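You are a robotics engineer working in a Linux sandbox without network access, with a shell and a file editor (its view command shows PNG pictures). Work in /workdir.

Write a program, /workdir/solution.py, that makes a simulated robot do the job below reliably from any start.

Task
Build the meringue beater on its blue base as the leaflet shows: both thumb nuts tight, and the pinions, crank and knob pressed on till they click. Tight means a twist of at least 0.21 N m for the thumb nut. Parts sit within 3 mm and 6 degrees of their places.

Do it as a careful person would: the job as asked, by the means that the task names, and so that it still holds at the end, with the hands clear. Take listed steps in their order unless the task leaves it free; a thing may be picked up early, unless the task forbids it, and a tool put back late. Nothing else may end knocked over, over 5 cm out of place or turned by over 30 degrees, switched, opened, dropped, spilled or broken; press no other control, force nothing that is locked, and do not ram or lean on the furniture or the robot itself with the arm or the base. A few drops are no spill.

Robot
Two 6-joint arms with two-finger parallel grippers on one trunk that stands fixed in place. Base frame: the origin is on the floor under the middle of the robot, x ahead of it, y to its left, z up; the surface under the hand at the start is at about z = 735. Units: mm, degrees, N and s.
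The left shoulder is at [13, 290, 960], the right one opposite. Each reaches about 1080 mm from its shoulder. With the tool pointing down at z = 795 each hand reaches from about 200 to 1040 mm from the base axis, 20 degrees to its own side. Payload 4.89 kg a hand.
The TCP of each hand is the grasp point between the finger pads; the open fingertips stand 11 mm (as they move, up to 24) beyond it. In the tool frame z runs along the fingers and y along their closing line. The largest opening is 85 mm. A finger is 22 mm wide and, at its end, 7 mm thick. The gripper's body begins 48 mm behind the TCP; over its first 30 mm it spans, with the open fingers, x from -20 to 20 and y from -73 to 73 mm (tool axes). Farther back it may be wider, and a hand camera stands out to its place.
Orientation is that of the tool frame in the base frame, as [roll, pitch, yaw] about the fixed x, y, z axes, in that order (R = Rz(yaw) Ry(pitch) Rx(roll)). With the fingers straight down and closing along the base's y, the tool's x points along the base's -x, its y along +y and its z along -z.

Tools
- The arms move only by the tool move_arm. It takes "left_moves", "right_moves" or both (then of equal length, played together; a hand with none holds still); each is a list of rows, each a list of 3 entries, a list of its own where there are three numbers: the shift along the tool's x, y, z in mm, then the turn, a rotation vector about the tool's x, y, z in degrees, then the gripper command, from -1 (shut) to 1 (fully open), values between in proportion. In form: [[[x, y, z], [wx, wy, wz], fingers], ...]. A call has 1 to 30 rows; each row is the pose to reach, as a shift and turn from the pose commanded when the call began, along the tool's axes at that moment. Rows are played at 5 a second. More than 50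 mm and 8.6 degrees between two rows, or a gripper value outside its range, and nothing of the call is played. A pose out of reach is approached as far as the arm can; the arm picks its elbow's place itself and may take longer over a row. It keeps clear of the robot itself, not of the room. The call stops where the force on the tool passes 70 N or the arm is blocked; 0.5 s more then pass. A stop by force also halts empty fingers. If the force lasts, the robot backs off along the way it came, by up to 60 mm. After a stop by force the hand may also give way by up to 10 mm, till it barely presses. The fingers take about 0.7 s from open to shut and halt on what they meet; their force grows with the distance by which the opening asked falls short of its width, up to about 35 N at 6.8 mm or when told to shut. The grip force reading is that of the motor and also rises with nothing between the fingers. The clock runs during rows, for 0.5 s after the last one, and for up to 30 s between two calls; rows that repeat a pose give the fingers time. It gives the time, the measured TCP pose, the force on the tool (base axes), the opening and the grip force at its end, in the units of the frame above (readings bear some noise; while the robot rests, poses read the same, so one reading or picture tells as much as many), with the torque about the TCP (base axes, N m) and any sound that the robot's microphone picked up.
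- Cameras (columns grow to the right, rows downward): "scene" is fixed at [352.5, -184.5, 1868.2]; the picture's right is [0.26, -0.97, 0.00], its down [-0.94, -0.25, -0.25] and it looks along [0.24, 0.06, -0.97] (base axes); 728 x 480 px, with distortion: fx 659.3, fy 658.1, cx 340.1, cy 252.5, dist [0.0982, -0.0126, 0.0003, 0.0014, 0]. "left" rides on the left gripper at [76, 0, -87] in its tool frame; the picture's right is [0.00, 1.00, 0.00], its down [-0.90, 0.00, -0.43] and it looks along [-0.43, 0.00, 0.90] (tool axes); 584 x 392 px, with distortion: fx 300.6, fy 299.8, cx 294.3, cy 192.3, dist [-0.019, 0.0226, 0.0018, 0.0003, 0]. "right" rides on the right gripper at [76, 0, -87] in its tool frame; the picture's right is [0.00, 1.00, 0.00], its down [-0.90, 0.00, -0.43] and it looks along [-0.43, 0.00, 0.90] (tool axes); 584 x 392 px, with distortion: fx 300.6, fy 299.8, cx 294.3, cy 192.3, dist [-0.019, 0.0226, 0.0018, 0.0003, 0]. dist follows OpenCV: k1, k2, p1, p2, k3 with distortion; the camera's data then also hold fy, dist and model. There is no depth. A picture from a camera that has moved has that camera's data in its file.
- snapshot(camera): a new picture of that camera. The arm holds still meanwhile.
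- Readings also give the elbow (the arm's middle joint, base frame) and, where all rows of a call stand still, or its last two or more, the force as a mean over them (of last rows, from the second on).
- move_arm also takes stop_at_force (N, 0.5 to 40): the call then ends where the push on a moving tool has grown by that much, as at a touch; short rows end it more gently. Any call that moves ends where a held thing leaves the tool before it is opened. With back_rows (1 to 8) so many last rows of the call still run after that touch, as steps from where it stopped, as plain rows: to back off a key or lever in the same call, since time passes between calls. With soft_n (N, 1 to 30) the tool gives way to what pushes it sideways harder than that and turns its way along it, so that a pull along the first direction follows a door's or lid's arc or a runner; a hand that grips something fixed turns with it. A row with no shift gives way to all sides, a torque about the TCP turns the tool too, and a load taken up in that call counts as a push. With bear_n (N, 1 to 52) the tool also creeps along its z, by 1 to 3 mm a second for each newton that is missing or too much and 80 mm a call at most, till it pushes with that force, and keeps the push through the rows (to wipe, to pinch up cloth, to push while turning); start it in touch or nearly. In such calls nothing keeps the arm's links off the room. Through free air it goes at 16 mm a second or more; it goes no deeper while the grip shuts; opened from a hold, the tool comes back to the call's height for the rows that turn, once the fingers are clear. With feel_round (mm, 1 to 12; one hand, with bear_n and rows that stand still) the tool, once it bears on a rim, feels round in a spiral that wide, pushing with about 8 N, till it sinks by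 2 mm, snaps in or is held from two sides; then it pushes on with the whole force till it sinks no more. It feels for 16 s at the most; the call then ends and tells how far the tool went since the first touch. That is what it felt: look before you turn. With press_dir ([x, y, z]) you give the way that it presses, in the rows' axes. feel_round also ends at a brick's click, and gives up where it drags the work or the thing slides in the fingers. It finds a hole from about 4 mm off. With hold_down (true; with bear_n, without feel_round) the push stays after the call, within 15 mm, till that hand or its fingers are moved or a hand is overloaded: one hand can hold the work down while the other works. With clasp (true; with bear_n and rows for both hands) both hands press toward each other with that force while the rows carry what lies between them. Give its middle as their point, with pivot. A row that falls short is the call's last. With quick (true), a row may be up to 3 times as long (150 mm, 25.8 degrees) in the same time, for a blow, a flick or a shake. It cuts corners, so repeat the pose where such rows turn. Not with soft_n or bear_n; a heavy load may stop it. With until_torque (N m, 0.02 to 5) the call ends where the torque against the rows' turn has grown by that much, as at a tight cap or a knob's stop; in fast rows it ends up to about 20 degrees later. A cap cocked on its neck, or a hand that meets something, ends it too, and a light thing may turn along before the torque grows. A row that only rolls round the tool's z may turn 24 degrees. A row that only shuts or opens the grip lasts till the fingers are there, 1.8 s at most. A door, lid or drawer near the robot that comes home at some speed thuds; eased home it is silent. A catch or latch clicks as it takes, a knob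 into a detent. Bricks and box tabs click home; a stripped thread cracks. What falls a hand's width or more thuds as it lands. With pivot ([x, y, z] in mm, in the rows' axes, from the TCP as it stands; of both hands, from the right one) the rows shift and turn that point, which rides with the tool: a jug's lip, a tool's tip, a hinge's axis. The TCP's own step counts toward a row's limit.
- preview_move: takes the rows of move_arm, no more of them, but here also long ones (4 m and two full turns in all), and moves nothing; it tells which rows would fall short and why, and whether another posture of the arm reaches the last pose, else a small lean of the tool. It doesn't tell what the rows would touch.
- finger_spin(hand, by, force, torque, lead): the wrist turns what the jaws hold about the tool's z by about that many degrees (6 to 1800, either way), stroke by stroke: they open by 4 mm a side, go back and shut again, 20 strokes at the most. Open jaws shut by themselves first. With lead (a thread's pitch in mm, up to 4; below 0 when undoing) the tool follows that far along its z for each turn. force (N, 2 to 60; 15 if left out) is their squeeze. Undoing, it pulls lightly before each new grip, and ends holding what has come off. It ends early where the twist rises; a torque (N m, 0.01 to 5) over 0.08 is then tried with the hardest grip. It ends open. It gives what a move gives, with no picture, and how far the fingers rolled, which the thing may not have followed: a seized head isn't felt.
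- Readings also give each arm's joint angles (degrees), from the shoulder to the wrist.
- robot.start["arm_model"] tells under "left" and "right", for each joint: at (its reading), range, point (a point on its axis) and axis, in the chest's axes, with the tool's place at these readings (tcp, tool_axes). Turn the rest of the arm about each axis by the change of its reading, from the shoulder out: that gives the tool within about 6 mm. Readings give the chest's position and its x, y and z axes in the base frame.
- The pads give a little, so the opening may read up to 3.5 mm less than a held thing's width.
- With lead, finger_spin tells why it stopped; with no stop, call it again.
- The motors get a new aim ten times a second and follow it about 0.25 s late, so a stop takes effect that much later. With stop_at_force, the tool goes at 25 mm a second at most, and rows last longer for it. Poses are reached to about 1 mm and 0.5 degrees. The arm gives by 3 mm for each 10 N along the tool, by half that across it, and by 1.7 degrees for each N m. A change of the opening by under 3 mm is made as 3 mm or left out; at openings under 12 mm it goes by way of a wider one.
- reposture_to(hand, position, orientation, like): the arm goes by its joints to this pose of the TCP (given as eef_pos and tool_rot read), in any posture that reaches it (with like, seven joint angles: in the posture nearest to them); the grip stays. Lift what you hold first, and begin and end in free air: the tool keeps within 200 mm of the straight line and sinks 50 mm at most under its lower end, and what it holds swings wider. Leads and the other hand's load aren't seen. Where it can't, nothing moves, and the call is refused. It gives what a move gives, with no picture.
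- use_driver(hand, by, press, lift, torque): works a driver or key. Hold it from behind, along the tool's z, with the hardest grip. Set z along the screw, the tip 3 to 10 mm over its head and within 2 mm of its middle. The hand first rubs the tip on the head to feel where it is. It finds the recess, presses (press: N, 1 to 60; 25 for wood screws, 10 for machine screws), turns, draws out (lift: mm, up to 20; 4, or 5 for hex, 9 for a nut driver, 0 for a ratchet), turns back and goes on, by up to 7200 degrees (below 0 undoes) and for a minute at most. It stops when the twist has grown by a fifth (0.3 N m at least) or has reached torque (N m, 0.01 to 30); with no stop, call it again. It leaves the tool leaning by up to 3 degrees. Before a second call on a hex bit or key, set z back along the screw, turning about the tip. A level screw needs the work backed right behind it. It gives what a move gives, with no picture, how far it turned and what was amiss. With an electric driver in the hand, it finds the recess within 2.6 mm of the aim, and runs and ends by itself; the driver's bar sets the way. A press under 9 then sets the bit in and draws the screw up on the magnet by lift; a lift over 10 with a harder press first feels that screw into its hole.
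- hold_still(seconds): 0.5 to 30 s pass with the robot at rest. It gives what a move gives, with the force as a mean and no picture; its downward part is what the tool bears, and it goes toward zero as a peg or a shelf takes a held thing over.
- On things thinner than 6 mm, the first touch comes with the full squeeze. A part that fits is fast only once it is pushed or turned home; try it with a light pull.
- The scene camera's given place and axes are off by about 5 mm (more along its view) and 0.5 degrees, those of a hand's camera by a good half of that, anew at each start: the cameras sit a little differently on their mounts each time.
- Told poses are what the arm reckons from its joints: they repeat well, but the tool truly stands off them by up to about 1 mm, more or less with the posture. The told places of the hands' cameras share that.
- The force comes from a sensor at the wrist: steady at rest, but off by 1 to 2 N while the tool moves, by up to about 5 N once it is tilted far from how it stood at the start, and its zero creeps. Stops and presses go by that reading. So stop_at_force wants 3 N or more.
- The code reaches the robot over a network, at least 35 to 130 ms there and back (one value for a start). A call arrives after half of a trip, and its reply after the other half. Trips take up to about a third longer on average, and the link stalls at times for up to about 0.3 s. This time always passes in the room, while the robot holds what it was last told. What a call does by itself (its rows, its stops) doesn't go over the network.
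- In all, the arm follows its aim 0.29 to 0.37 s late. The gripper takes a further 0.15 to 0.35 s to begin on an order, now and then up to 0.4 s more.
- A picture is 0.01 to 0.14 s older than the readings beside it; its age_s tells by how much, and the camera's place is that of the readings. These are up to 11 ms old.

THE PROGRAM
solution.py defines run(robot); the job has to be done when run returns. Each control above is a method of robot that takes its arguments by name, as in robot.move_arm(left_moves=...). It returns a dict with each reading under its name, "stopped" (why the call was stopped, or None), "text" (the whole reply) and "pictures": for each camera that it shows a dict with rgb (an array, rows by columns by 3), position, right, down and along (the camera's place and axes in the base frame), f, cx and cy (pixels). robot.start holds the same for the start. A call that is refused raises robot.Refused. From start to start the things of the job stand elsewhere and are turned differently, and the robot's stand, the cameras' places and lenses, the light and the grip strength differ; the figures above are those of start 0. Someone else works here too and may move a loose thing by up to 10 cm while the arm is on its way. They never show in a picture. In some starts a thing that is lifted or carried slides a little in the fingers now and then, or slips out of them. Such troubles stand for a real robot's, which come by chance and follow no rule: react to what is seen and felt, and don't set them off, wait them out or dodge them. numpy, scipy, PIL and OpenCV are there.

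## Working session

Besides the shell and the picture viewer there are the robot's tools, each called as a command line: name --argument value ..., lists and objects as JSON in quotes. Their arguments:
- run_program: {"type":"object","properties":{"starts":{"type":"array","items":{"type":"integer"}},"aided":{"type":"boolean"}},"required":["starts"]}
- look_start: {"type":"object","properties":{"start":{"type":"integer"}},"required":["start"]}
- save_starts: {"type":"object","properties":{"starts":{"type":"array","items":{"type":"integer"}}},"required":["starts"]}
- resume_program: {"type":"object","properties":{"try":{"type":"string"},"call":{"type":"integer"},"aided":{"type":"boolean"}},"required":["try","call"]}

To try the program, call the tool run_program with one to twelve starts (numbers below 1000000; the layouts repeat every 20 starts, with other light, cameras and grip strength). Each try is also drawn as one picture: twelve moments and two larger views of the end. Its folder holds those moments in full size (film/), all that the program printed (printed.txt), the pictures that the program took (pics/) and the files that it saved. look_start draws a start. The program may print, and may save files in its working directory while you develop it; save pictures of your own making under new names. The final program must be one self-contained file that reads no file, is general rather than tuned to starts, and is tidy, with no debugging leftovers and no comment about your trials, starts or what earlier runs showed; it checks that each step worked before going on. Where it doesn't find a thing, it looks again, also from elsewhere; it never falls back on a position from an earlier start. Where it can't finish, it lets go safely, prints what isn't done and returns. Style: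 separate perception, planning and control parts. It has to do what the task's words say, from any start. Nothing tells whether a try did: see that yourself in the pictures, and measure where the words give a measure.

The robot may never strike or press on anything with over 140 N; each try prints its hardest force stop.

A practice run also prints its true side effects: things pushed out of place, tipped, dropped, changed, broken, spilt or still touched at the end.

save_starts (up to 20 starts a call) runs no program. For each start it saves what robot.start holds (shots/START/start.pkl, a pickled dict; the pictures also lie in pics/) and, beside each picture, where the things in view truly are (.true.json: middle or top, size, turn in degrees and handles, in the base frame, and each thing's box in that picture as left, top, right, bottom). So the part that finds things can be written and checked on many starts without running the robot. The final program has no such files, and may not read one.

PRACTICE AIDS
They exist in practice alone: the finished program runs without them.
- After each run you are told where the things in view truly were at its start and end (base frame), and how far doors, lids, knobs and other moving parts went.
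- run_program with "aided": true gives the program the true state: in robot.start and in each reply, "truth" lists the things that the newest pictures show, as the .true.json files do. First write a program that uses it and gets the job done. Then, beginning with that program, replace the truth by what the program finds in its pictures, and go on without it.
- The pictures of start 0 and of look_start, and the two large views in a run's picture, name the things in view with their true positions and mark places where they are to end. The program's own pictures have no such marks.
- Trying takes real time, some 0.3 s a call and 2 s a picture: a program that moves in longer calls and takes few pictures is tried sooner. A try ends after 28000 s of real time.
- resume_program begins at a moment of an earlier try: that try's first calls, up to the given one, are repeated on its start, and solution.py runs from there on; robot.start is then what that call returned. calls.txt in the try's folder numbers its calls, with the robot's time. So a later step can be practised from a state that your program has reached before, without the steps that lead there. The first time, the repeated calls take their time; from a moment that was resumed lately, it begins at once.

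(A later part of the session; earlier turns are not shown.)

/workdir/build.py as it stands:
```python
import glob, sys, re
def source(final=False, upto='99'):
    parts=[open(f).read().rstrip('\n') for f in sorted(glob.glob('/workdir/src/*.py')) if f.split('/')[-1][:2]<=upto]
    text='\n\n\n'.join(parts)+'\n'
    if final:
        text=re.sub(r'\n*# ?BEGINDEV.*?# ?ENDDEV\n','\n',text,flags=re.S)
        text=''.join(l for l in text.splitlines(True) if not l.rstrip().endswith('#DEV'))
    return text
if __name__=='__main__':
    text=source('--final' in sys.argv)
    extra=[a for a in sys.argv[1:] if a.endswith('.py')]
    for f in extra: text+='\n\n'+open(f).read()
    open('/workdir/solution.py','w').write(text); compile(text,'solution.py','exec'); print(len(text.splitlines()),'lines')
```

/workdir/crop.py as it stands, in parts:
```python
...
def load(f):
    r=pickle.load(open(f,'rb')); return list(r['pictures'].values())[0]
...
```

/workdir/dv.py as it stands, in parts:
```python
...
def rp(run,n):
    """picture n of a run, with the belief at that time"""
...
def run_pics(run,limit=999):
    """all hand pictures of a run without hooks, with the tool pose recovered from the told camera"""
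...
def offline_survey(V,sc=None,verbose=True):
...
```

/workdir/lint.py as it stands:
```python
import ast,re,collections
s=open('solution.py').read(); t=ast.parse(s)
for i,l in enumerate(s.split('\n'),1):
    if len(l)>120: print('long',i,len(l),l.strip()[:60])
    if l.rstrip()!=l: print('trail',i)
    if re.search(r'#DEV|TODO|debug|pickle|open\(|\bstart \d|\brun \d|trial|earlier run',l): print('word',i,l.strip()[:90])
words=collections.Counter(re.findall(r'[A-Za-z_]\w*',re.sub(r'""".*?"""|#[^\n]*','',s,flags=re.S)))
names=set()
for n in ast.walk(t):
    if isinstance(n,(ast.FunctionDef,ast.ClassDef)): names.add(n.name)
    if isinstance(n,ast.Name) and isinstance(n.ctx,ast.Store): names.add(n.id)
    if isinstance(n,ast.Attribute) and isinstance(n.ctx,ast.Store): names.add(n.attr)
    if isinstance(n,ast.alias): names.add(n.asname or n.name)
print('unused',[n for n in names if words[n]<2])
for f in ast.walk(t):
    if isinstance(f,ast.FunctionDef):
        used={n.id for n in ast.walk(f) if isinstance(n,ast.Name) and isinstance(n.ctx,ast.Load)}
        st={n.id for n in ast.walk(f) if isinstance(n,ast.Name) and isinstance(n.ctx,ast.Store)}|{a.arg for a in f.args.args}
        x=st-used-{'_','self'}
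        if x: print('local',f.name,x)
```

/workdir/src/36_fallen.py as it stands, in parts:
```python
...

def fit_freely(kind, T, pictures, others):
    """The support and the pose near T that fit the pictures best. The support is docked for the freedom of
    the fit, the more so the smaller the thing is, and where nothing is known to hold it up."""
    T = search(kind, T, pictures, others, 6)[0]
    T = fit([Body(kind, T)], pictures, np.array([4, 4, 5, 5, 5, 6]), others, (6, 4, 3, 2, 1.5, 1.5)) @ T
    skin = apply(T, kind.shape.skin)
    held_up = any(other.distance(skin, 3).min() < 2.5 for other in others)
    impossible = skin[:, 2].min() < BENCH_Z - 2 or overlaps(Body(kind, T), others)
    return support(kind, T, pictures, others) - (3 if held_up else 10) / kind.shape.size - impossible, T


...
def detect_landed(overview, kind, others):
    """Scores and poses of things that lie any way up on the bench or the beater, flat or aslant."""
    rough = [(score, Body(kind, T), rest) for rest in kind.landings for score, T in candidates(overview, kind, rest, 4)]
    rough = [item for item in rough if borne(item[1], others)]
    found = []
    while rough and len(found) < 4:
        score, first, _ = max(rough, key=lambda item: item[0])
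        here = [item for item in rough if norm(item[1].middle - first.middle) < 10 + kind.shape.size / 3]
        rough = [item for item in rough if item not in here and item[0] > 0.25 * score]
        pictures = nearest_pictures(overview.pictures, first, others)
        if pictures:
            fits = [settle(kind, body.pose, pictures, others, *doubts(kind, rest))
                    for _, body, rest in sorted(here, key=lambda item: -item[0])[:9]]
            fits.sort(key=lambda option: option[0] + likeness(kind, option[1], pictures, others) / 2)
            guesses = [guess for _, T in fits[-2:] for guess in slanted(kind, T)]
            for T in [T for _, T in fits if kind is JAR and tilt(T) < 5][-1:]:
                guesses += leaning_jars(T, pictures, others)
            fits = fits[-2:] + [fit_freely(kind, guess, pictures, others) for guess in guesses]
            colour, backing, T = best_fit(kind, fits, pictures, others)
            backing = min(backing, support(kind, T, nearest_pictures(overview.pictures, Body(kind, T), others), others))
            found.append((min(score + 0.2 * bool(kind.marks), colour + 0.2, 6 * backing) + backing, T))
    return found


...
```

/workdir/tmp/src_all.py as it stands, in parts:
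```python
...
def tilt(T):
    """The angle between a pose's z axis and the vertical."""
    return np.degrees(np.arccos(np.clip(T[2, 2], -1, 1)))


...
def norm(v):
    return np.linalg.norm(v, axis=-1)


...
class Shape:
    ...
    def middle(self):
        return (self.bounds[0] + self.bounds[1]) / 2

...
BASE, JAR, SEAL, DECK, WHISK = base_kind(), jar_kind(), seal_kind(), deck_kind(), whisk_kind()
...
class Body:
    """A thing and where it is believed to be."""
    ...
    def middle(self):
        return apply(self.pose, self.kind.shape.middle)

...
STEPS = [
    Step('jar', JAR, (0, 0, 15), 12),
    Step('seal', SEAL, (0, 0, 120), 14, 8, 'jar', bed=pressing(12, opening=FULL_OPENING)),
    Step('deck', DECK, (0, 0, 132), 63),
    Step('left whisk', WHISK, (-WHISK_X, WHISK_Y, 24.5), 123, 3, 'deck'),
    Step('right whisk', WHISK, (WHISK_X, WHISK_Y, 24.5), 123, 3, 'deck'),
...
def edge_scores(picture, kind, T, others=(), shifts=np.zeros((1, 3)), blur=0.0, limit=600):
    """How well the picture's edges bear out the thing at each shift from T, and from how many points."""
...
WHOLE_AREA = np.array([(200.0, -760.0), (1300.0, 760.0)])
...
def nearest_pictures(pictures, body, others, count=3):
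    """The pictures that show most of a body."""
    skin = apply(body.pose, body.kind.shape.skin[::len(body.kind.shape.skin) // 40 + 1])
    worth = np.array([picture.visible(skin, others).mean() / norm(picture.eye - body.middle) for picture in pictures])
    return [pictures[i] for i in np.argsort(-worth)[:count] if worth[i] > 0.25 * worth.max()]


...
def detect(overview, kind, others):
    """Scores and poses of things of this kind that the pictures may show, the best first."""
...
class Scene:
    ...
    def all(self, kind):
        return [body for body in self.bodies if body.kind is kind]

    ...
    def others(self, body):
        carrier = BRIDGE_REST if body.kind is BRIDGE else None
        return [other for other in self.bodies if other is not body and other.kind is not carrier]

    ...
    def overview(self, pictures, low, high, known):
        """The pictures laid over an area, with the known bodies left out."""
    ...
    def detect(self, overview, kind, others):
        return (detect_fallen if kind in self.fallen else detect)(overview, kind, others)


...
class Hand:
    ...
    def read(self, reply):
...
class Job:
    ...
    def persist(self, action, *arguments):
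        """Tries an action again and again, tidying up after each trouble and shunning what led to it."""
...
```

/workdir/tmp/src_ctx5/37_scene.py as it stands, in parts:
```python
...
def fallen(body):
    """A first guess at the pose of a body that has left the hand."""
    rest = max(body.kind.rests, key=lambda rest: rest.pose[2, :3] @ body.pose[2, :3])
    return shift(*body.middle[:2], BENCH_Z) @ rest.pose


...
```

```bash
cd /workdir && cat src/45_moves.py | head -c 12500; cat short.py; cat topple.py | head -40
```

```text
# ----------------------------------------------------------------------------
# Planning, part 2: which hand takes a part how, and where it is set down between
# ----------------------------------------------------------------------------

REGRIP_COST = 7.0
TURNOVER_ATTEMPTS = 6
AWKWARD = 8.0               # the cost of a stance with hardly any room or reach to spare


@dataclass(eq=False)
class Spot:
    """A pose for a part, and the height from which it is lowered there."""
    pose: np.ndarray
    rise: float = 20.0
    seat: bool = False
    risk: float = 0.0
    settled: np.ndarray = None      # the pose that it falls into, where that is another one
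    margin: float = 0.3             # the fingers stay this far above the bench; more where they have to come back


@dataclass(eq=False)
class Move:
    """One carry of a part."""
    cost: float
    body: Body
    arm: Arm
    grip: Grip
    pick: np.ndarray
    spot: Spot


def cheapest(moves):
    return min((move for move in moves if move and np.isfinite(move.cost)), key=lambda move: move.cost, default=None)


def stance(scene, arm, body, spot, grip, ignore=()):
    """The cost and the tool pose of the best way to hold a part at a spot, or (inf, None)."""
    spins = np.arange(0, 360, 15) if body.kind.round or grip.width == 0 else (0,)
    tools = np.array([spot.pose @ turn(z=spin) for spin in spins]) @ inverse(grip.held)
    lifted = [shift(z=spot.rise * t) @ tools for t in (0.5, 1)]
    usable = arm.reaches(arm.coordinates(tools)) & arm.reaches(arm.coordinates(lifted[1])) & (tools[:, 2, 2] < -0.4)
    tools, lifted = tools[usable], [poses[usable] for poses in lifted]
    if not len(tools):
        return np.inf, None
    ignore = [body, *ignore]
    ways = [(tools @ shift(z=-back), grip.opening) for back in (STRAIGHT / 2, STRAIGHT)]
    ways += [(arm.nearest(tools @ shift(z=-back)), grip.opening) for back in (2 * STRAIGHT, BACK_OFF)]
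    ways += [(tools @ shift(z=fingertip(grip.width) - fingertip(grip.opening)), grip.opening), (tools, grip.width)]
    ways += [(poses, grip.width) for poses in lifted]
    found = np.array([gaps(scene, arm, poses, opening, ignore) for poses, opening in ways])
    things, bench = found[:, 0].min(0), found[:, 1].min(0)
    costs = (arm.effort(arm.coordinates(lifted[1])) + np.degrees(np.arccos(-tools[:, 2, 2].clip(-1, 1))) / 25
             + 8 * np.maximum(1 - things / 14, 0) ** 2 + np.maximum(1 - things / FAR, 0) + distrust(scene, tools))
    costs[(things < 0.5) | (bench < spot.margin)] = np.inf
    if not np.isfinite(costs).any():
        return np.inf, None
    return costs.min() + spot.seat * grip.lean / 12, tools[costs.argmin()]


def lifts_freely(scene, body, ignore=()):
    """Whether no loose part lies on a body, or stands where it would be brushed on the way up."""
    heights = np.r_[6, 12, np.arange(20, 150, 8)]
    points = spread(np.array([shift(z=height) for height in heights]), load_balls(body.kind, body.pose))
    others = [b for b in scene.bodies if b is not body and b not in ignore and b.loose]
    return (gaps_to(others, points, np.zeros(points.shape[1])) > np.where(heights < 20, 0, 4)).all()


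def free_places(scene, body, count=3):
    """Roomy points of the bench, within easy reach of both hands and apart from each other."""
    grid = np.array([(x, y, BENCH_Z) for x in np.arange(360, 900, 20.0) for y in np.arange(-420, 421, 20.0)])
    columns = grid[:, None] + np.outer([4, 12, 20, 50, 120], UP)
    room = scene.bench.to_edge(grid) - 30
    for other in scene.bodies:
        if other is not body:
            room = np.minimum(room, other.distance(columns.reshape(-1, 3)).reshape(len(grid), -1).min(1))
    low, high = body.kind.shape.bounds
    room = room - (high - low)[:2].max() / 2
    merit = np.where(room > 25, np.minimum(room, 90) - 0.12 * norm(grid[:, :2] - (560, 0)), -np.inf)
    places = []
    while len(places) < count and np.isfinite(merit.max()):
        places.append(grid[merit.argmax()])
        merit[norm(grid - places[-1]) < 150] = -np.inf
    return places


def bench_spots(scene, body):
    """Where and how a part could be set down to be taken anew. A longer way there counts as a risk."""
    spots, shape = [], body.kind.shape
    tumbles = body.kind.tumbles if body.kind in scene.fallen else []
    rests = [rest for rest in body.kind.rests + tumbles if rest.risk is not None]
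    places = sorted(free_places(scene, body), key=lambda place: norm(place - body.middle))
    for place, rest, angle in product(places, rests, (0, 90, 180, 270)):
        risk = rest.risk + (norm(place - body.middle) - norm(places[0] - body.middle)) / 100
        for tip in rest.tips:
            if angle and body.kind.round and tilt(rest.pose) + abs(tip) < 10:
                continue
            settled = shift(*place) @ turn(z=angle) @ rest.pose
            raised = shift(z=-apply(turn(x=tip), shape.skin)[:, 2].min()) @ turn(x=tip)
            spots.append(Spot(settled @ raised, risk=risk, settled=settled if tip else None, margin=0.7))
    return spots


def next_move(scene, arms, body, seat, aside=False, ignore=()):
    """The first carry of the cheapest series that brings a part to its seat, or None.
    With `aside`, that first carry ends on the bench."""
    if not lifts_freely(scene, body, ignore):
        return None
    kind, here = body.kind, Spot(body.pose)
    holds = list(product(arms, kind.grips + (kind.turning if kind in scene.fallen else [])))

    def table(spot):
        return np.array([np.inf if spot.seat and grip not in kind.grips
                         else stance(scene, arm, body, spot, grip, ignore)[0] + grip.risk / 2 for arm, grip in holds])

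    if table(here).min() > AWKWARD:
        holds += [(arm, form) for arm, grip in product(arms, kind.grips + kind.turning) for form in grip.cramped()
                  if np.isfinite(stance(scene, arm, body, here, form, ignore)[0])]
    picks = table(here)
    if not np.isfinite(picks).any():
        return None
    spots, tables, onward = [seat], [table(seat)], np.zeros(1)
    if aside or (picks + tables[0]).min() > REGRIP_COST + 4:
        spots += bench_spots(scene, body)
        tables += [table(spot) for spot in spots[1:]]
        leaving = [t if spot.settled is None else table(Spot(spot.settled)) for t, spot in zip(tables, spots)]
        carries = (np.array(leaving)[:, None] + np.array(tables)).min(2)
        carries += np.array([REGRIP_COST + spot.risk for spot in spots])[:, None]
        onward = np.r_[0, np.full(len(spots) - 1, 1000.0 if aside else np.inf)]
        for _ in range(3):
            onward = np.minimum(onward, (carries + onward).min(1))
        if aside:
            onward[0] = np.inf
    costs = picks + np.array(tables) + onward[:, None]
    if not np.isfinite(costs).any():
        return None
    spot, hold = np.unravel_index(costs.argmin(), costs.shape)
    arm, grip = holds[hold]
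    return Move(costs.min(), body, arm, grip, stance(scene, arm, body, here, grip, ignore)[1], spots[spot])


def blocker(scene, arms, body, seat):
    """The loose part that has to be moved before this one can be brought to its seat, or None."""
    near = [other for other in scene.bodies if other is not body and other.loose]
    near.sort(key=lambda other: other.distance(apply(body.pose, body.kind.shape.skin)).min())
    for count in range(1, 4):
        if next_move(scene, arms, body, seat, ignore=near[:count]):
            return near[count - 1]
    return None


def move_aside(scene, arms, body):
    """A carry that takes a part to a free place on the bench, or None."""
    step = next(step for step in STEPS if step.kind is body.kind)
    return next_move(scene, arms, body, Spot(scene.base.pose @ shift(*step.seat), step.rise, seat=True), aside=True)


def plan_drag(scene, arms, body):
    """A slide of a flat part, under the shut fingertips, to a place with room round it; or None."""
    others, moves = [other for other in scene.bodies if other is not body], []
    for arm in arms if body.kind.drag else ():
        cost, tool = stance(scene, arm, body, Spot(body.pose), body.kind.drag)
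        for distance, angle in product((30, 50, 80, 120), range(0, 360, 20)) if tool is not None else ():
            path = np.array([shift(*apply(turn(z=angle), (way, 0, 0))) for way in np.linspace(0, distance, 13)])
            points = spread(path, load_balls(body.kind, body.pose))
            free = gaps_to(others, points, np.zeros(points.shape[1]))
            if (free.min() > min(free[0], 3) - 0.5 and free[-1] > 15 and scene.bench.to_edge(points).min() > 30
                    and gaps(scene, arm, path @ tool, 0, [body])[0].min() > 1):
                moves.append(Move(cost + distance / 20 - min(free[-1], 40) / 5, body, arm, body.kind.drag, tool,
                                  Spot(path[-1] @ body.pose, rise=0)))
    return cheapest(moves)


def plan_turnover(scene, arms, body):
    """The next carry toward leaning the bridge on one end, its other face uppermost; or None.
    As the hand sinks on, that end slides away and the other one swivels between the pads."""
    def cost(spot):
        return min(stance(scene, arm, body, spot, grip)[0] for arm, grip in product(arms, BRIDGE.turning))

    flats = [shift(*place) @ turn(z=angle) for place, angle in product(free_places(scene, body), range(0, 360, 30))]
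    leanings = [shift(-22 * side) @ lying(BRIDGE.shape, turn(y=240 * side)) for side in (1, -1)]
    return cheapest(next_move(scene, arms, body, min((Spot(T @ leaning, settled=T) for T in flats), key=cost))
                    for leaning in leanings if flats)


def plan_step(scene, arms, step):
    """The next carry toward a step of the leaflet, or None."""
    seat = Spot(scene.seat(step), step.rise, seat=True)
    parts = [body for body in scene.all(step.kind) if body.loose]
    blockers = filter(None, (blocker(scene, arms, body, seat) for body in parts))
    overturned = step.kind is BRIDGE and scene.bridge_overturned and len(scene.shunned) < TURNOVER_ATTEMPTS
    return (cheapest(plan_turnover(scene, arms, body) for body in parts if overturned)
            or cheapest(next_move(scene, arms, body, seat) for body in parts)
            or cheapest(move_aside(scene, arms, body) for body in blockers)
            or cheapest(plan_drag(scene, arms, body) for body in parts))


def hemmed_in(scene, arms):
    """The parts that would be hard to take once the beater has grown beside them."""
    result = []
    for body in scene.bodies:
        turns = [index for index, step in enumerate(STEPS) if step.kind is body.kind]
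        if turns and norm((body.middle - scene.base.middle)[:2]) < 220:
            later = copy(scene)
            later.bodies = [other for other in scene.bodies if not other.loose]
            later.bodies += [Body(step.kind, scene.base.pose @ shift(*step.seat)) for step in STEPS[:turns[-1]]]
            if all(stance(later, arm, body, Spot(body.pose), grip)[0] > AWKWARD
                   for arm, grip in product(arms, body.kind.grips)):
                result.append(body)
    return result


def out_of_reach(arms, base):
    """How far the base's pose puts the farthest press or turn beyond the reach of an upright hand."""
    tools = np.array([base @ shift(*step.seat) @ shift(z=step.rise + 2) @ inverse(grip.held)
                      for step in STEPS for grip in (step.press, step.screw) if grip])
    return np.min([norm(arm.coordinates(tools)[:, 1:3]) - arm.STRETCH for arm in arms], axis=0).max()


def tow_goal(scene, arms):
    """The nearest pose of the base in which all of the beater is within reach."""
    for distance, angle in product(range(4, 150, 2), (0, 15, -15, 30, -30, 45, -45)):
        goal = shift(*apply(turn(z=angle), (-distance, 0, 0))) @ scene.base.pose
        if out_of_reach(arms, goal) < -4:
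            break
    return goal


def plan_tow(scene, arms, goal):
    """A pull on the post that is farthest from its place at the goal, or on the leading one; or None."""
    base, moves = scene.base, []
    for arm, grip in product(arms, BASE.grips):
        post, tool = apply(base.pose, grip.point), base.pose @ inverse(grip.held)
        way = (apply(goal, grip.point) - post) * (1, 1, 0)
        spot = Spot(shift(*way) @ base.pose, rise=0)
        if norm(way) > 3.5 and gaps(scene, arm, tool[None], grip.opening)[0] > 2:
            cost = sum(stance(scene, arm, base, end, grip, scene.beater)[0] for end in (Spot(base.pose), spot))
            merit = norm(way) + 0.1 * def _build(j):
    j.persist(j.take_stock); j.persist(j.bring_within_reach)
    for step in STEPS[:3]: j.persist(j.fit_part, step); j.done.append(step)
Job.build=_build
def _build(j):
    j.persist(j.take_stock); sc=j.scene; b=sc.all(JAR)[0]; g45=[g for g in JAR.turning]
    want=int(abs(b.middle[1]))%2
    opts=[]
    for place in free_places(sc,b):
        for a in ((300,330,30,60) if want else (90,120,240,270)):
            spot=Spot(shift(*place)@turn(z=a)@JAR.tumbles[0].pose)
            for arm in j.arms:
                for g in g45: opts.append(Move(stance(sc,arm,b,spot,g)[0]+stance(sc,arm,b,Spot(b.pose),g)[0],b,arm,g,None,spot))
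    m=cheapest(opts)
    try: j.carry(m)
    except Trouble: j.recover()
    log('LAID',_pz(b.pose)); sc.fallen.add(JAR); sc.forget(b)
    j.persist(j.fit_part, STEPS[0]); j.done.append(STEPS[0])
Job.build=_build
```

```bash
cd /workdir && cat > j3.py <<'E'
from dv import *
import sys
def contrast(T,P,others):
    sh=np.vstack([np.zeros(3),np.outer([-9,-6,6,9],T[:3,2])])
    f=[edge_scores(p,JAR,T,others,sh) for p in P]
    s=sum(a*c for a,c in f)/(sum(c for _,c in f)+10)
    return s[0], s[1:].mean()
def rep(sc,P,c,others,truth):
    ov=sc.overview(P,*((np.array(c)-190,np.array(c)+190) if c is not None else WHOLE_AREA),others)
    for s,T in sc.detect(ov,JAR,others):
        a,b=contrast(T,nearest_pictures(P,Body(JAR,T),others),others)
        print('TRUE ' if norm(Body(JAR,T).middle-truth)<5 else 'false',P[0].name,len(P),round(s,2),Body(JAR,T).middle.round(),round(tilt(T)),'on %.2f off %.2f ratio %.2f'%(a,b,1-b/max(a,1e-3)),flush=True)
run,truth,lo_,hi_=sys.argv[1],np.array(eval(sys.argv[2])),int(sys.argv[3]),int(sys.argv[4])
V=run_pics(run,hi_+6); sc=offline_survey(V[:6],verbose=False)
jar=sc.all(JAR)[0]; others=sc.others(jar); sc.fallen.add(JAR)
for i in range(lo_,hi_,2):
    rep(sc,V[i:i+2],truth[:2],others,truth)
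E
grep -h "truly" runs/033_start265/printed.txt | head -2 | cut -c1-300; nproc; ls -d runs/036*; ls runs/036_start*/ | head -40 | tr '\n' ' '; grep -h "LAID" runs/036*/printed.txt runs/036*/log.txt 2>/dev/null
(python3 j3.py 048_start390 "(560,-81,802)" 13 35 > tmp/j3a.txt &  python3 j3.py 048_start390 "(560,-81,802)" 35 57 > tmp/j3b.txt & python3 j3.py 048_start390 "(560,-81,802)" 57 79 > tmp/j3c.txt; wait); cat tmp/j3[abc].txt | sort -k1,1 -k4,4nr | head -60
```

```text
2
runs/036_start262
runs/036_start264
runs/036_start265
runs/036_start267
runs/036_start262/: calls.txt film film.png log.txt p000.pkl p001.pkl p002.pkl p003.pkl p004.pkl p005.pkl p006.pkl p007.pkl p008.pkl p009.pkl p010.pkl p011.pkl p012.pkl p013.pkl p014.pkl p015.pkl p016.pkl p017.pkl p018.pkl p019.pkl p020.pkl p021.pkl p022.pkl p023.pkl pics printed.txt solution.py  runs/036_start264/: calls.txt film film.png log.txt p000.pkl p001.pkl   98.3 LAID [ 512.  -248.5   50. ] h70.7 t90.0
 150.0 LAID [331.5 272.   50. ] h-60.0 t90.0
 127.8 LAID [628.  271.5  50. ] h110.6 t90.0
 105.8 LAID [480.  36.  50.] h180.0 t90.0
TRUE  180l 2 0.63 [561. -81. 802.] 16 on 0.41 off 0.21 ratio 0.48
TRUE  51l 2 0.63 [561. -81. 804.] 16 on 0.46 off 0.17 ratio 0.62
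TRUE  114l 2 0.58 [561. -81. 803.] 16 on 0.41 off 0.17 ratio 0.59
TRUE  130l 2 0.58 [561. -81. 801.] 16 on 0.43 off 0.14 ratio 0.68
TRUE  221l 2 0.57 [561. -81. 801.] 16 on 0.42 off 0.14 ratio 0.66
TRUE  254l 2 0.57 [558. -81. 804.] 17 on 0.34 off 0.22 ratio 0.37
TRUE  61r 2 0.56 [561. -81. 802.] 16 on 0.41 off 0.13 ratio 0.67
TRUE  162l 2 0.55 [558. -81. 804.] 16 on 0.35 off 0.22 ratio 0.37
TRUE  209r 2 0.55 [560. -81. 803.] 16 on 0.42 off 0.15 ratio 0.64
TRUE  238r 2 0.55 [560. -80. 803.] 16 on 0.42 off 0.15 ratio 0.63
TRUE  162l 2 0.53 [558. -81. 804.] 16 on 0.35 off 0.22 ratio 0.37
TRUE  76l 2 0.53 [558. -81. 804.] 16 on 0.35 off 0.22 ratio 0.37
TRUE  89r 2 0.53 [560. -81. 803.] 16 on 0.36 off 0.14 ratio 0.61
TRUE  172r 2 0.52 [561. -81. 802.] 16 on 0.38 off 0.14 ratio 0.63
TRUE  147r 2 0.51 [561. -81. 802.] 16 on 0.37 off 0.14 ratio 0.62
TRUE  66r 2 0.49 [560. -81. 802.] 16 on 0.31 off 0.17 ratio 0.46
TRUE  226l 2 0.47 [559. -82. 802.] 17 on 0.29 off 0.17 ratio 0.43
TRUE  254l 2 0.44 [558. -81. 804.] 17 on 0.34 off 0.22 ratio 0.37
TRUE  135l 2 0.43 [559. -82. 802.] 17 on 0.27 off 0.16 ratio 0.40
TRUE  108r 2 0.41 [560. -81. 801.] 15 on 0.28 off 0.14 ratio 0.50
TRUE  194r 2 0.41 [560. -82. 802.] 16 on 0.27 off 0.13 ratio 0.51
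TRUE  226l 2 0.37 [558. -82. 803.] 17 on 0.28 off 0.17 ratio 0.42
TRUE  152r 2 0.36 [559. -82. 802.] 16 on 0.30 off 0.13 ratio 0.56
TRUE  135l 2 0.34 [559. -81. 802.] 17 on 0.26 off 0.16 ratio 0.40
false 96l 2 0.6 [ 575. -123.  806.] 18 on 0.38 off 0.22 ratio 0.42
false 180l 2 0.54 [ 666. -187.  791.] 0 on 0.29 off 0.24 ratio 0.15
false 142r 2 0.42 [543. -68. 807.] 27 on 0.30 off 0.29 ratio 0.03
false 186l 2 0.42 [ 457. -265.  788.] 94 on 0.16 off 0.10 ratio 0.39
false 186l 2 0.42 [410. 110. 785.] 90 on 0.18 off 0.12 ratio 0.32
false 96l 2 0.42 [651.  44. 926.] 90 on 0.22 off 0.15 ratio 0.31
false 100l 2 0.41 [412.  97. 785.] 90 on 0.19 off 0.12 ratio 0.34
false 180l 2 0.41 [623.  46. 925.] 90 on 0.21 off 0.17 ratio 0.21
false 84r 2 0.41 [645. -68. 802.] 13 on 0.35 off 0.35 ratio 0.02
false 76l 2 0.39 [478. -73. 785.] 90 on 0.15 off 0.11 ratio 0.27
false 108r 2 0.37 [ 556. -245.  785.] 90 on 0.17 off 0.07 ratio 0.59
false 261r 2 0.37 [ 589. -152.  804.] 19 on 0.19 off 0.18 ratio 0.06
false 61r 2 0.37 [ 537. -117.  785.] 90 on 0.18 off 0.12 ratio 0.35
false 167r 2 0.36 [ 566. -167.  803.] 10 on 0.18 off 0.18 ratio 0.02
false 108r 2 0.35 [441. -72. 785.] 90 on 0.11 off 0.07 ratio 0.34
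false 135l 2 0.35 [ 470. -232.  785.] 90 on 0.13 off 0.08 ratio 0.37
false 238r 2 0.35 [ 674. -200.  785.] 90 on 0.16 off 0.13 ratio 0.19
false 142r 2 0.34 [680.  62. 785.] 90 on 0.16 off 0.08 ratio 0.52
false 180l 2 0.34 [644. -71. 803.] 21 on 0.23 off 0.17 ratio 0.26
false 194r 2 0.34 [440. -65. 785.] 90 on 0.11 off 0.07 ratio 0.33
false 96l 2 0.34 [637. -26. 806.] 16 on 0.24 off 0.20 ratio 0.19
false 142r 2 0.32 [ 679. -169.  801.] 13 on 0.18 off 0.18 ratio 0.00
false 152r 2 0.32 [ 681. -263.  785.] 90 on 0.13 off 0.10 ratio 0.20
false 186l 2 0.32 [ 598. -127.  804.] 20 on 0.21 off 0.19 ratio 0.13
false 194r 2 0.32 [ 675. -121.  932.] 0 on 0.17 off 0.15 ratio 0.12
false 233r 2 0.32 [713.  44. 806.] 17 on 0.15 off 0.13 ratio 0.10
false 61r 2 0.32 [ 646. -262.  794.] 97 on 0.15 off 0.12 ratio 0.23
false 209r 2 0.31 [646. -53. 801.] 13 on 0.18 off 0.16 ratio 0.12
false 233r 2 0.31 [ 730. -169.  807.] 21 on 0.15 off 0.15 ratio 0.02
false 51l 2 0.31 [ 572. -187.  805.] 21 on 0.14 off 0.11 ratio 0.23
false 100l 2 0.3 [492.   7. 806.] 27 on 0.20 off 0.19 ratio 0.02
false 114l 2 0.3 [ 648. -187.  785.] 90 on 0.14 off 0.09 ratio 0.32
false 135l 2 0.3 [ 662. -264.  802.] 18 on 0.22 off 0.15 ratio 0.31
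false 233r 2 0.3 [ 648. -218.  810.] 28 on 0.16 off 0.16 ratio 0.01
false 254l 2 0.3 [ 576. -251.  802.] 18 on 0.22 off 0.16 ratio 0.30
false 76l 2 0.3 [ 579. -233.  800.] 15 on 0.22 off 0.15 ratio 0.35
```

```bash
cd /workdir && python3 - <<'E'
p='src/36_fallen.py'; s=open(p).read()
s=s.replace('''def fit_freely(kind, T, pictures, others):''','''def hoop_contrast(T, pictures, others):
    """How much more the pictures show thin lines at the hoops of a jar at T than between them."""
    found = [edge_scores(picture, JAR, T, others, np.outer([0, -9, -6, 6, 9], T[:3, 2])) for picture in pictures]
    on, *off = sum(score * count for score, count in found) / (sum(count for _, count in found) + 10)
    return on - np.mean(off)


def fit_freely(kind, T, pictures, others):''')
s=s.replace('''            found.append((min(score + 0.2 * bool(kind.marks), colour + 0.2, 6 * backing) + backing, T))
''','''            score += hoop_contrast(T, pictures, others) - 0.07 if kind is JAR else 0.2 * bool(kind.marks)
            found.append((min(score, colour + 0.2, 6 * backing) + backing, T))
''')
open(p,'w').write(s)
E
cat > lean.py <<'E'
def _build(j):
    j.scene.fallen.add(JAR)
    j.persist(j.take_stock)
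    for step in STEPS[:2]: j.persist(j.fit_part, step); j.done.append(step)
Job.build=_build
E
cat > j4.py <<'E'
from dv import *
for run in ('036_start262','036_start265'):
    n=len(glob.glob(f'runs/{run}/p*.pkl'))
    for i in range(6,n-1,2):
        P=[rp(run,i),rp(run,i+1)]
        if any(p.load for p in P): continue
        tr=[t for t in P[0].truth if 'jar' in t['name'] and 'seal' not in t['name']]
        if not tr: continue
        c=np.array(tr[0]['middle']); sc=P[0].scene; others=[b for b in sc.bodies if b.kind is not JAR]; sc.fallen.add(JAR)
        r=sc.detect(sc.overview(P,c[:2]-190,c[:2]+190,others),JAR,others)
        print(run,i,[(round(s,2),round(norm(Body(JAR,T).middle-c)),round(tilt(T))) for s,T in r[:3]],flush=True)
E
python3 j4.py 2>&1 | tail -30; python3 build.py hooks.py lean.py
```

```text
Traceback (most recent call last):
  File "/workdir/j4.py", line 9, in <module>
    c=np.array(tr[0]['middle']); sc=P[0].scene; others=[b for b in sc.bodies if b.kind is not JAR]; sc.fallen.add(JAR)
               ~~~~~^^^^^^^^^^
KeyError: 'middle'
2776 lines
```

resume_program --try "048_start390" --call 38 --aided true

```text
start 390: the program ran to its end; ended at 362 s after 112 calls; force stops 0; side effects: none; picture: runs/049_start390/film.png
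truly, at the start (base frame, mm): beater base middle [654.0, -58.0, 829.0], turned -91.0 degrees; beater jar middle [575.0, 158.0, 791.0], turned -88.0 degrees; jar seal middle [745.0, 157.0, 741.0], turned -97.0 degrees; gear deck middle [738.0, -290.0, 752.0], turned -86.0 degrees; beater whisk middle [763.0, 336.0, 805.0], turned -19.0 degrees; beater whisk middle [817.0, 218.0, 805.0], turned 123.0 degrees; red drive gear middle [429.0, -380.0, 763.0], turned -58.0 degrees; gear bridge middle [623.0, -293.0, 754.0], turned -90.0 degrees; brass pinion middle [771.0, 18.0, 743.0], turned -7.0 degrees; brass pinion middle [551.0, -9.0, 743.0], turned -47.0 degrees; thumb nut middle [416.0, 202.0, 743.0], turned -32.0 degrees; thumb nut middle [421.0, -203.0, 743.0], turned 62.0 degrees; beater crank middle [502.0, -339.0, 744.0], turned -85.0 degrees; wooden crank knob middle [532.0, -145.0, 746.0], turned -107.0 degrees; leaflet middle [922.0, -40.0, 868.0], turned -90.0 degrees; whisk rack middle [685.0, 305.0, 800.0], turned -90.0 degrees
truly, at the end (base frame, mm): beater base middle [654.0, -58.0, 829.0], turned -91.0 degrees; beater jar middle [655.0, -58.0, 806.0], turned -128.0 degrees; jar seal middle [655.0, -58.0, 860.0], turned -174.0 degrees; gear deck middle [738.0, -290.0, 752.0], turned -86.0 degrees; beater whisk middle [763.0, 336.0, 805.0], turned -19.0 degrees; beater whisk middle [817.0, 218.0, 805.0], turned 123.0 degrees; red drive gear middle [429.0, -380.0, 763.0], turned -58.0 degrees; gear bridge middle [623.0, -293.0, 754.0], turned -90.0 degrees; brass pinion middle [771.0, 18.0, 743.0], turned -7.0 degrees; brass pinion middle [551.0, -9.0, 743.0], turned -47.0 degrees; thumb nut middle [416.0, 202.0, 743.0], turned -32.0 degrees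; thumb nut middle [421.0, -203.0, 743.0], turned 62.0 degrees; beater crank middle [502.0, -339.0, 744.0], turned -85.0 degrees; wooden crank knob middle [517.0, -148.0, 746.0], turned 180.0 degrees
Not done: deck, left whisk, right whisk, left pinion, right pinion, drive gear, bridge, left thumb nut, right thumb nut, crank, knob.
sim 362s cpu 58s pics 29
```

```bash
cd /workdir && head -40 runs/049_start390/log.txt | cut -c1-170; python3 - <<'E'
import pickle
r=pickle.load(open('/workdir/runs/036_start262/p010.pkl','rb')); print(r['truth'][0])
E
```

```text
 109.4 mount left [ 78.2  -2.4 -88.2] 0.99
 122.6 mount right [ 75.9  -2.  -89.7] 0.93
 122.6    p5 detect leaflet 1.59/0.87@901,-40t60 1.28/0.67@1105,-472t60 1.27/0.65@1108,358t60
 122.6    p5 detect base 1.56/0.68@654,-58t0 0.65/0.14@658,-4t0
 122.6    p5 detect deck 1.65/0.78@737,-291t0 1.06/0.46@737,-291t0
 122.6    p5 detect rack 1.51/0.69@686,305t0 0.72/0.25@686,271t0 0.59/0.12@687,338t0
 122.6    p5 detect seal 1.73/0.88@746,156t0
 122.6    p5 detect gear 0.98/0.14@429,-382t0 0.86/0.09@426,-382t32 0.83/0.06@430,-379t32
 122.6    p5 detect bridge 1.67/0.89@623,-293t0 1.10/0.54@626,-296t0 1.08/0.48@622,-293t0
 122.6    p5 detect jar 0.51/0.32@560,-81t16 0.32/0.19@452,-345t0 0.31/0.12@417,-231t90
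 163.3    p7 detect jar 0.82/0.44@560,-81t16 0.22/0.11@479,-278t90 0.20/0.11@671,-180t90
 163.3    p7 detect nut 1.62/0.79@418,201t0 1.57/0.74@420,-204t0 0.84/0.19@993,157t0
 163.3    p7 detect pinion 1.10/0.26@772,17t0 0.79/0.23@552,-9t0
 163.3    p7 detect whisk 1.73/0.78@818,218t0 1.69/0.76@764,336t0 0.57/0.08@485,-117t0
 163.3    p7 detect crank 1.22/0.45@502,-340t90 1.06/0.40@509,-338t0 0.93/0.29@506,-338t90
 163.3    p7 detect block 1.78/0.78@537,-226t0
 163.3    p7 detect knob 0.73/0.28@518,-149t81 0.73/0.28@518,-149t81 0.50/0.17@514,-160t0
 188.9    p9 detect knob 0.94/0.37@517,-149t82 0.94/0.37@517,-149t82 0.74/0.32@511,-143t0
 188.9 front -0.09
 215.9    OFF [-3.   1.8 -0.1] [651.  -50.  974.6] 18 time: 215.9|left_eef_pos: [309.0, 450.9, 1080.9]|left_tool_rot: [179.8, 0.1, -179.8]|left_ft_force: [0.1, 0.1, 0.0]|
 217.9 front -0.37
 217.9 CARRY jar R lean 0 cost 2 from [560.1 -80.9] to seat
 229.1    p14 detect jar 0.68/0.37@561,-81t16 0.26/0.14@652,142t21 0.22/0.09@544,128t90
 229.1   located jar [575.8 -79.6  13.2] h-177.2 t15.9 | true z 802 tilt 16
 239.4    p15 refit [-0.1 -0.1 -0.1] [ 0.  -0.   0.2] [575.8 -79.6  13.2] h-177.2 t15.9
 246.5    shut 3.9
 246.5   took jar lean 0 r [500.1 -72.9 841.7] w3.9 F[-1.4  0.4  1.1] load [575.7 -79.7  13.1] h-177.1 t15.9
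 252.2    p16 seat True [ 0.3 -0.2 -0.4] base [654.6 -58.6  -0.7] h-90.9 t0.0 
 261.2    p17 seat True [0.1 0.6 0.2] base [654.7 -58.   -0.5] h-90.9 t0.1 
 264.8    touch short 4.4 r [607.2 -56.7 860. ] w3.9 F[ 0.1 -0.3 -2. ] load [655.5 -58.1  14.9] h-166.3 t0.2
 264.8   let go r [607.2 -56.7 860. ] w3.9 F[ 0.1 -0.3 -2. ] load [655.5 -58.1  14.9] h-166.3 t0.2
 269.8   p18 seated jar True [-0.2 -0.6  1. ] tilt 0.2 yaw -74.9 sup 0.30 col 1.00 | true z 806 tilt 0
 269.8 CARRY seal L lean 0 cost 9 from [746.5 156. ] to seat
 287.5    p20 detect seal 1.85/0.90@745,156t0
 293.8    p21 refit [-0.  -0.   0.2] [-0.  -0.  -1.1] [745.5 156.2   0.5] h3.3 t0.0
 300.6    shut 8.4
 300.6   took seal lean 0 l [747.  107.4 762.2] w8.4 F[ 0.7  0.7 -1. ] load [745.4 156.2   0.7] h2.2 t0.0
 310.7    p22 in hand [ 2.  -0.1 -1.9] [-0. -0. -0.] sup 0.76
 310.7    p22 seat True [0.1 0.7 0.8] base [654.3 -59.    0.4] h-90.9 t0.1 host [-0.6  0.4 15.8] h-74.9 t0.3
 315.0    p23 seat True [-0.5  0.5  0.1] base [654.2 -58.7   0.5] h-90.9 t0.1 host [-0.6  0.4 15.5] h-74.9 t0.6
{'name': 'beater base', 'centre': [823.0, -26.0, 829.0], 'size': [212.0, 132.0, 188.0], 'yaw': -89.0, 'tilt': 0, 'foot_top_z': [735.0, 923.0]}
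```

```bash
cd /workdir && sed -i "s/\['middle'\]/['centre']/" j4.py && python3 j4.py 2>&1 | tail -30; awk 'NR>=376 && NR<=394' runs/048_start399/calls.txt; cat sl.py | head -30
```

```text
036_start262 6 [(np.float32(0.88), 1, 0), (np.float32(0.15), 128, 90)]
036_start262 10 []
036_start262 12 [(np.float32(1.24), 0, 90), (np.float64(0.74), 78, 90), (np.float32(0.47), 88, 90)]
036_start262 14 [(np.float32(1.21), 1, 90), (np.float32(0.83), 79, 90), (np.float32(0.25), 226, 90)]
036_start262 16 [(np.float32(0.69), 1, 90)]
036_start262 18 [(np.float32(1.2), 1, 90)]
036_start265 6 [(np.float64(0.27), 214, 18), (np.float32(0.25), 161, 90)]
036_start265 8 [(np.float64(0.22), 104, 7)]
036_start265 10 [(np.float32(0.93), 0, 0), (np.float64(0.22), 201, 85), (np.float32(0.17), 190, 90)]
036_start265 14 [(np.float32(0.96), 2, 90), (np.float32(0.62), 79, 90)]
036_start265 16 [(np.float32(0.86), 1, 90)]
036_start265 18 []
036_start265 20 [(np.float64(0.35), 234, 21), (np.float32(0.1), 211, 90)]
036_start265 22 [(np.float32(1.12), 1, 90), (np.float32(0.66), 79, 90)]
376 965.4 s move_arm
377 965.5 s snapshot
378 969.9 s move_arm
379 970.0 s snapshot
380 975.7 s move_arm
381 975.8 s snapshot
382 980.6 s move_arm
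383 984.8 s move_arm
384 984.8 s snapshot
385 987.4 s move_arm
386 989.6 s move_arm
387 991.2 s move_arm
388 993.5 s move_arm
389 995.8 s move_arm
390 997.6 s move_arm
391 1002.1 s move_arm
392 1003.9 s move_arm
393 1004.0 s snapshot
394 1007.5 s move_arm
import glob,re,collections,sys
st=collections.defaultdict(lambda:[0,0,[]])
for d in sorted(glob.glob('runs/0*_start*')):
    n=int(d[5:8])
    if n<int(sys.argv[1]) or n in (20,21,22,23): continue
    try: log=open(d+'/log.txt').read().split('\n')
    except: continue
    cur=None
    for l in log:
        m=re.search(r'took (\w+) lean (\d+).* w([\d.]+) .* t([\d.]+)$',l)
        if m: cur=(m[1],int(m[2]),int(float(m[4])/30+.5)*30); st[cur][0]+=1; st[cur][2].append(float(m[3]))
        if 'slipped out' in l and cur: st[cur][1]+=1; cur=None
for k in sorted(st): print(k,st[k][:2],f'w {min(st[k][2]):.1f}..{max(st[k][2]):.1f}')
```

```bash
cd /workdir && python3 build.py --final; python3 lint.py; cp solution.py tmp/final_f.py; rm -rf tmp/src_ctx16; cp -r src tmp/src_ctx16; diff tmp/final_e.py tmp/final_f.py
```

```text
2693 lines
unused ['__call__']
1160a1161,1173
> def leaning_jars(T, pictures, others):
>     """For several leans, the best pose near an upright one in which the jar has one side of its foot on something."""
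>     return [search(JAR, shift(*T[:2, 3], BENCH_Z) @ lying(JAR.shape, turn(y=lean)), pictures, others,
>                    8 + lean, np.arange(0, 360, 240 / lean))[0] for lean in (9, 13, 17, 21)]
> 
> 
> def hoop_contrast(T, pictures, others):
>     """How much more the pictures show thin lines at the hoops of a jar at T than between them."""
>     found = [edge_scores(picture, JAR, T, others, np.outer([0, -9, -6, 6, 9], T[:3, 2])) for picture in pictures]
>     on, *off = sum(score * count for score, count in found) / (sum(count for _, count in found) + 10)
>     return on - np.mean(off)
> 
> 
1209,1210c1222,1226
<             fits = sorted(fits, key=lambda option: option[0] + likeness(kind, option[1], pictures, others) / 2)[-2:]
<             fits += [fit_freely(kind, guess, pictures, others) for _, T in fits for guess in slanted(kind, T)]
---
>             fits.sort(key=lambda option: option[0] + likeness(kind, option[1], pictures, others) / 2)
>             guesses = [guess for _, T in fits[-2:] for guess in slanted(kind, T)]
>             for T in [T for _, T in fits if kind is JAR and tilt(T) < 5][-1:]:
>                 guesses += leaning_jars(T, pictures, others)
>             fits = fits[-2:] + [fit_freely(kind, guess, pictures, others) for guess in guesses]
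1213c1229,1230
<             found.append((min(score + 0.2 * bool(kind.marks), colour + 0.2, 6 * backing) + backing, T))
---
>             score += hoop_contrast(T, pictures, others) - 0.07 if kind is JAR else 0.2 * bool(kind.marks)
>             found.append((min(score, colour + 0.2, 6 * backing) + backing, T))
```

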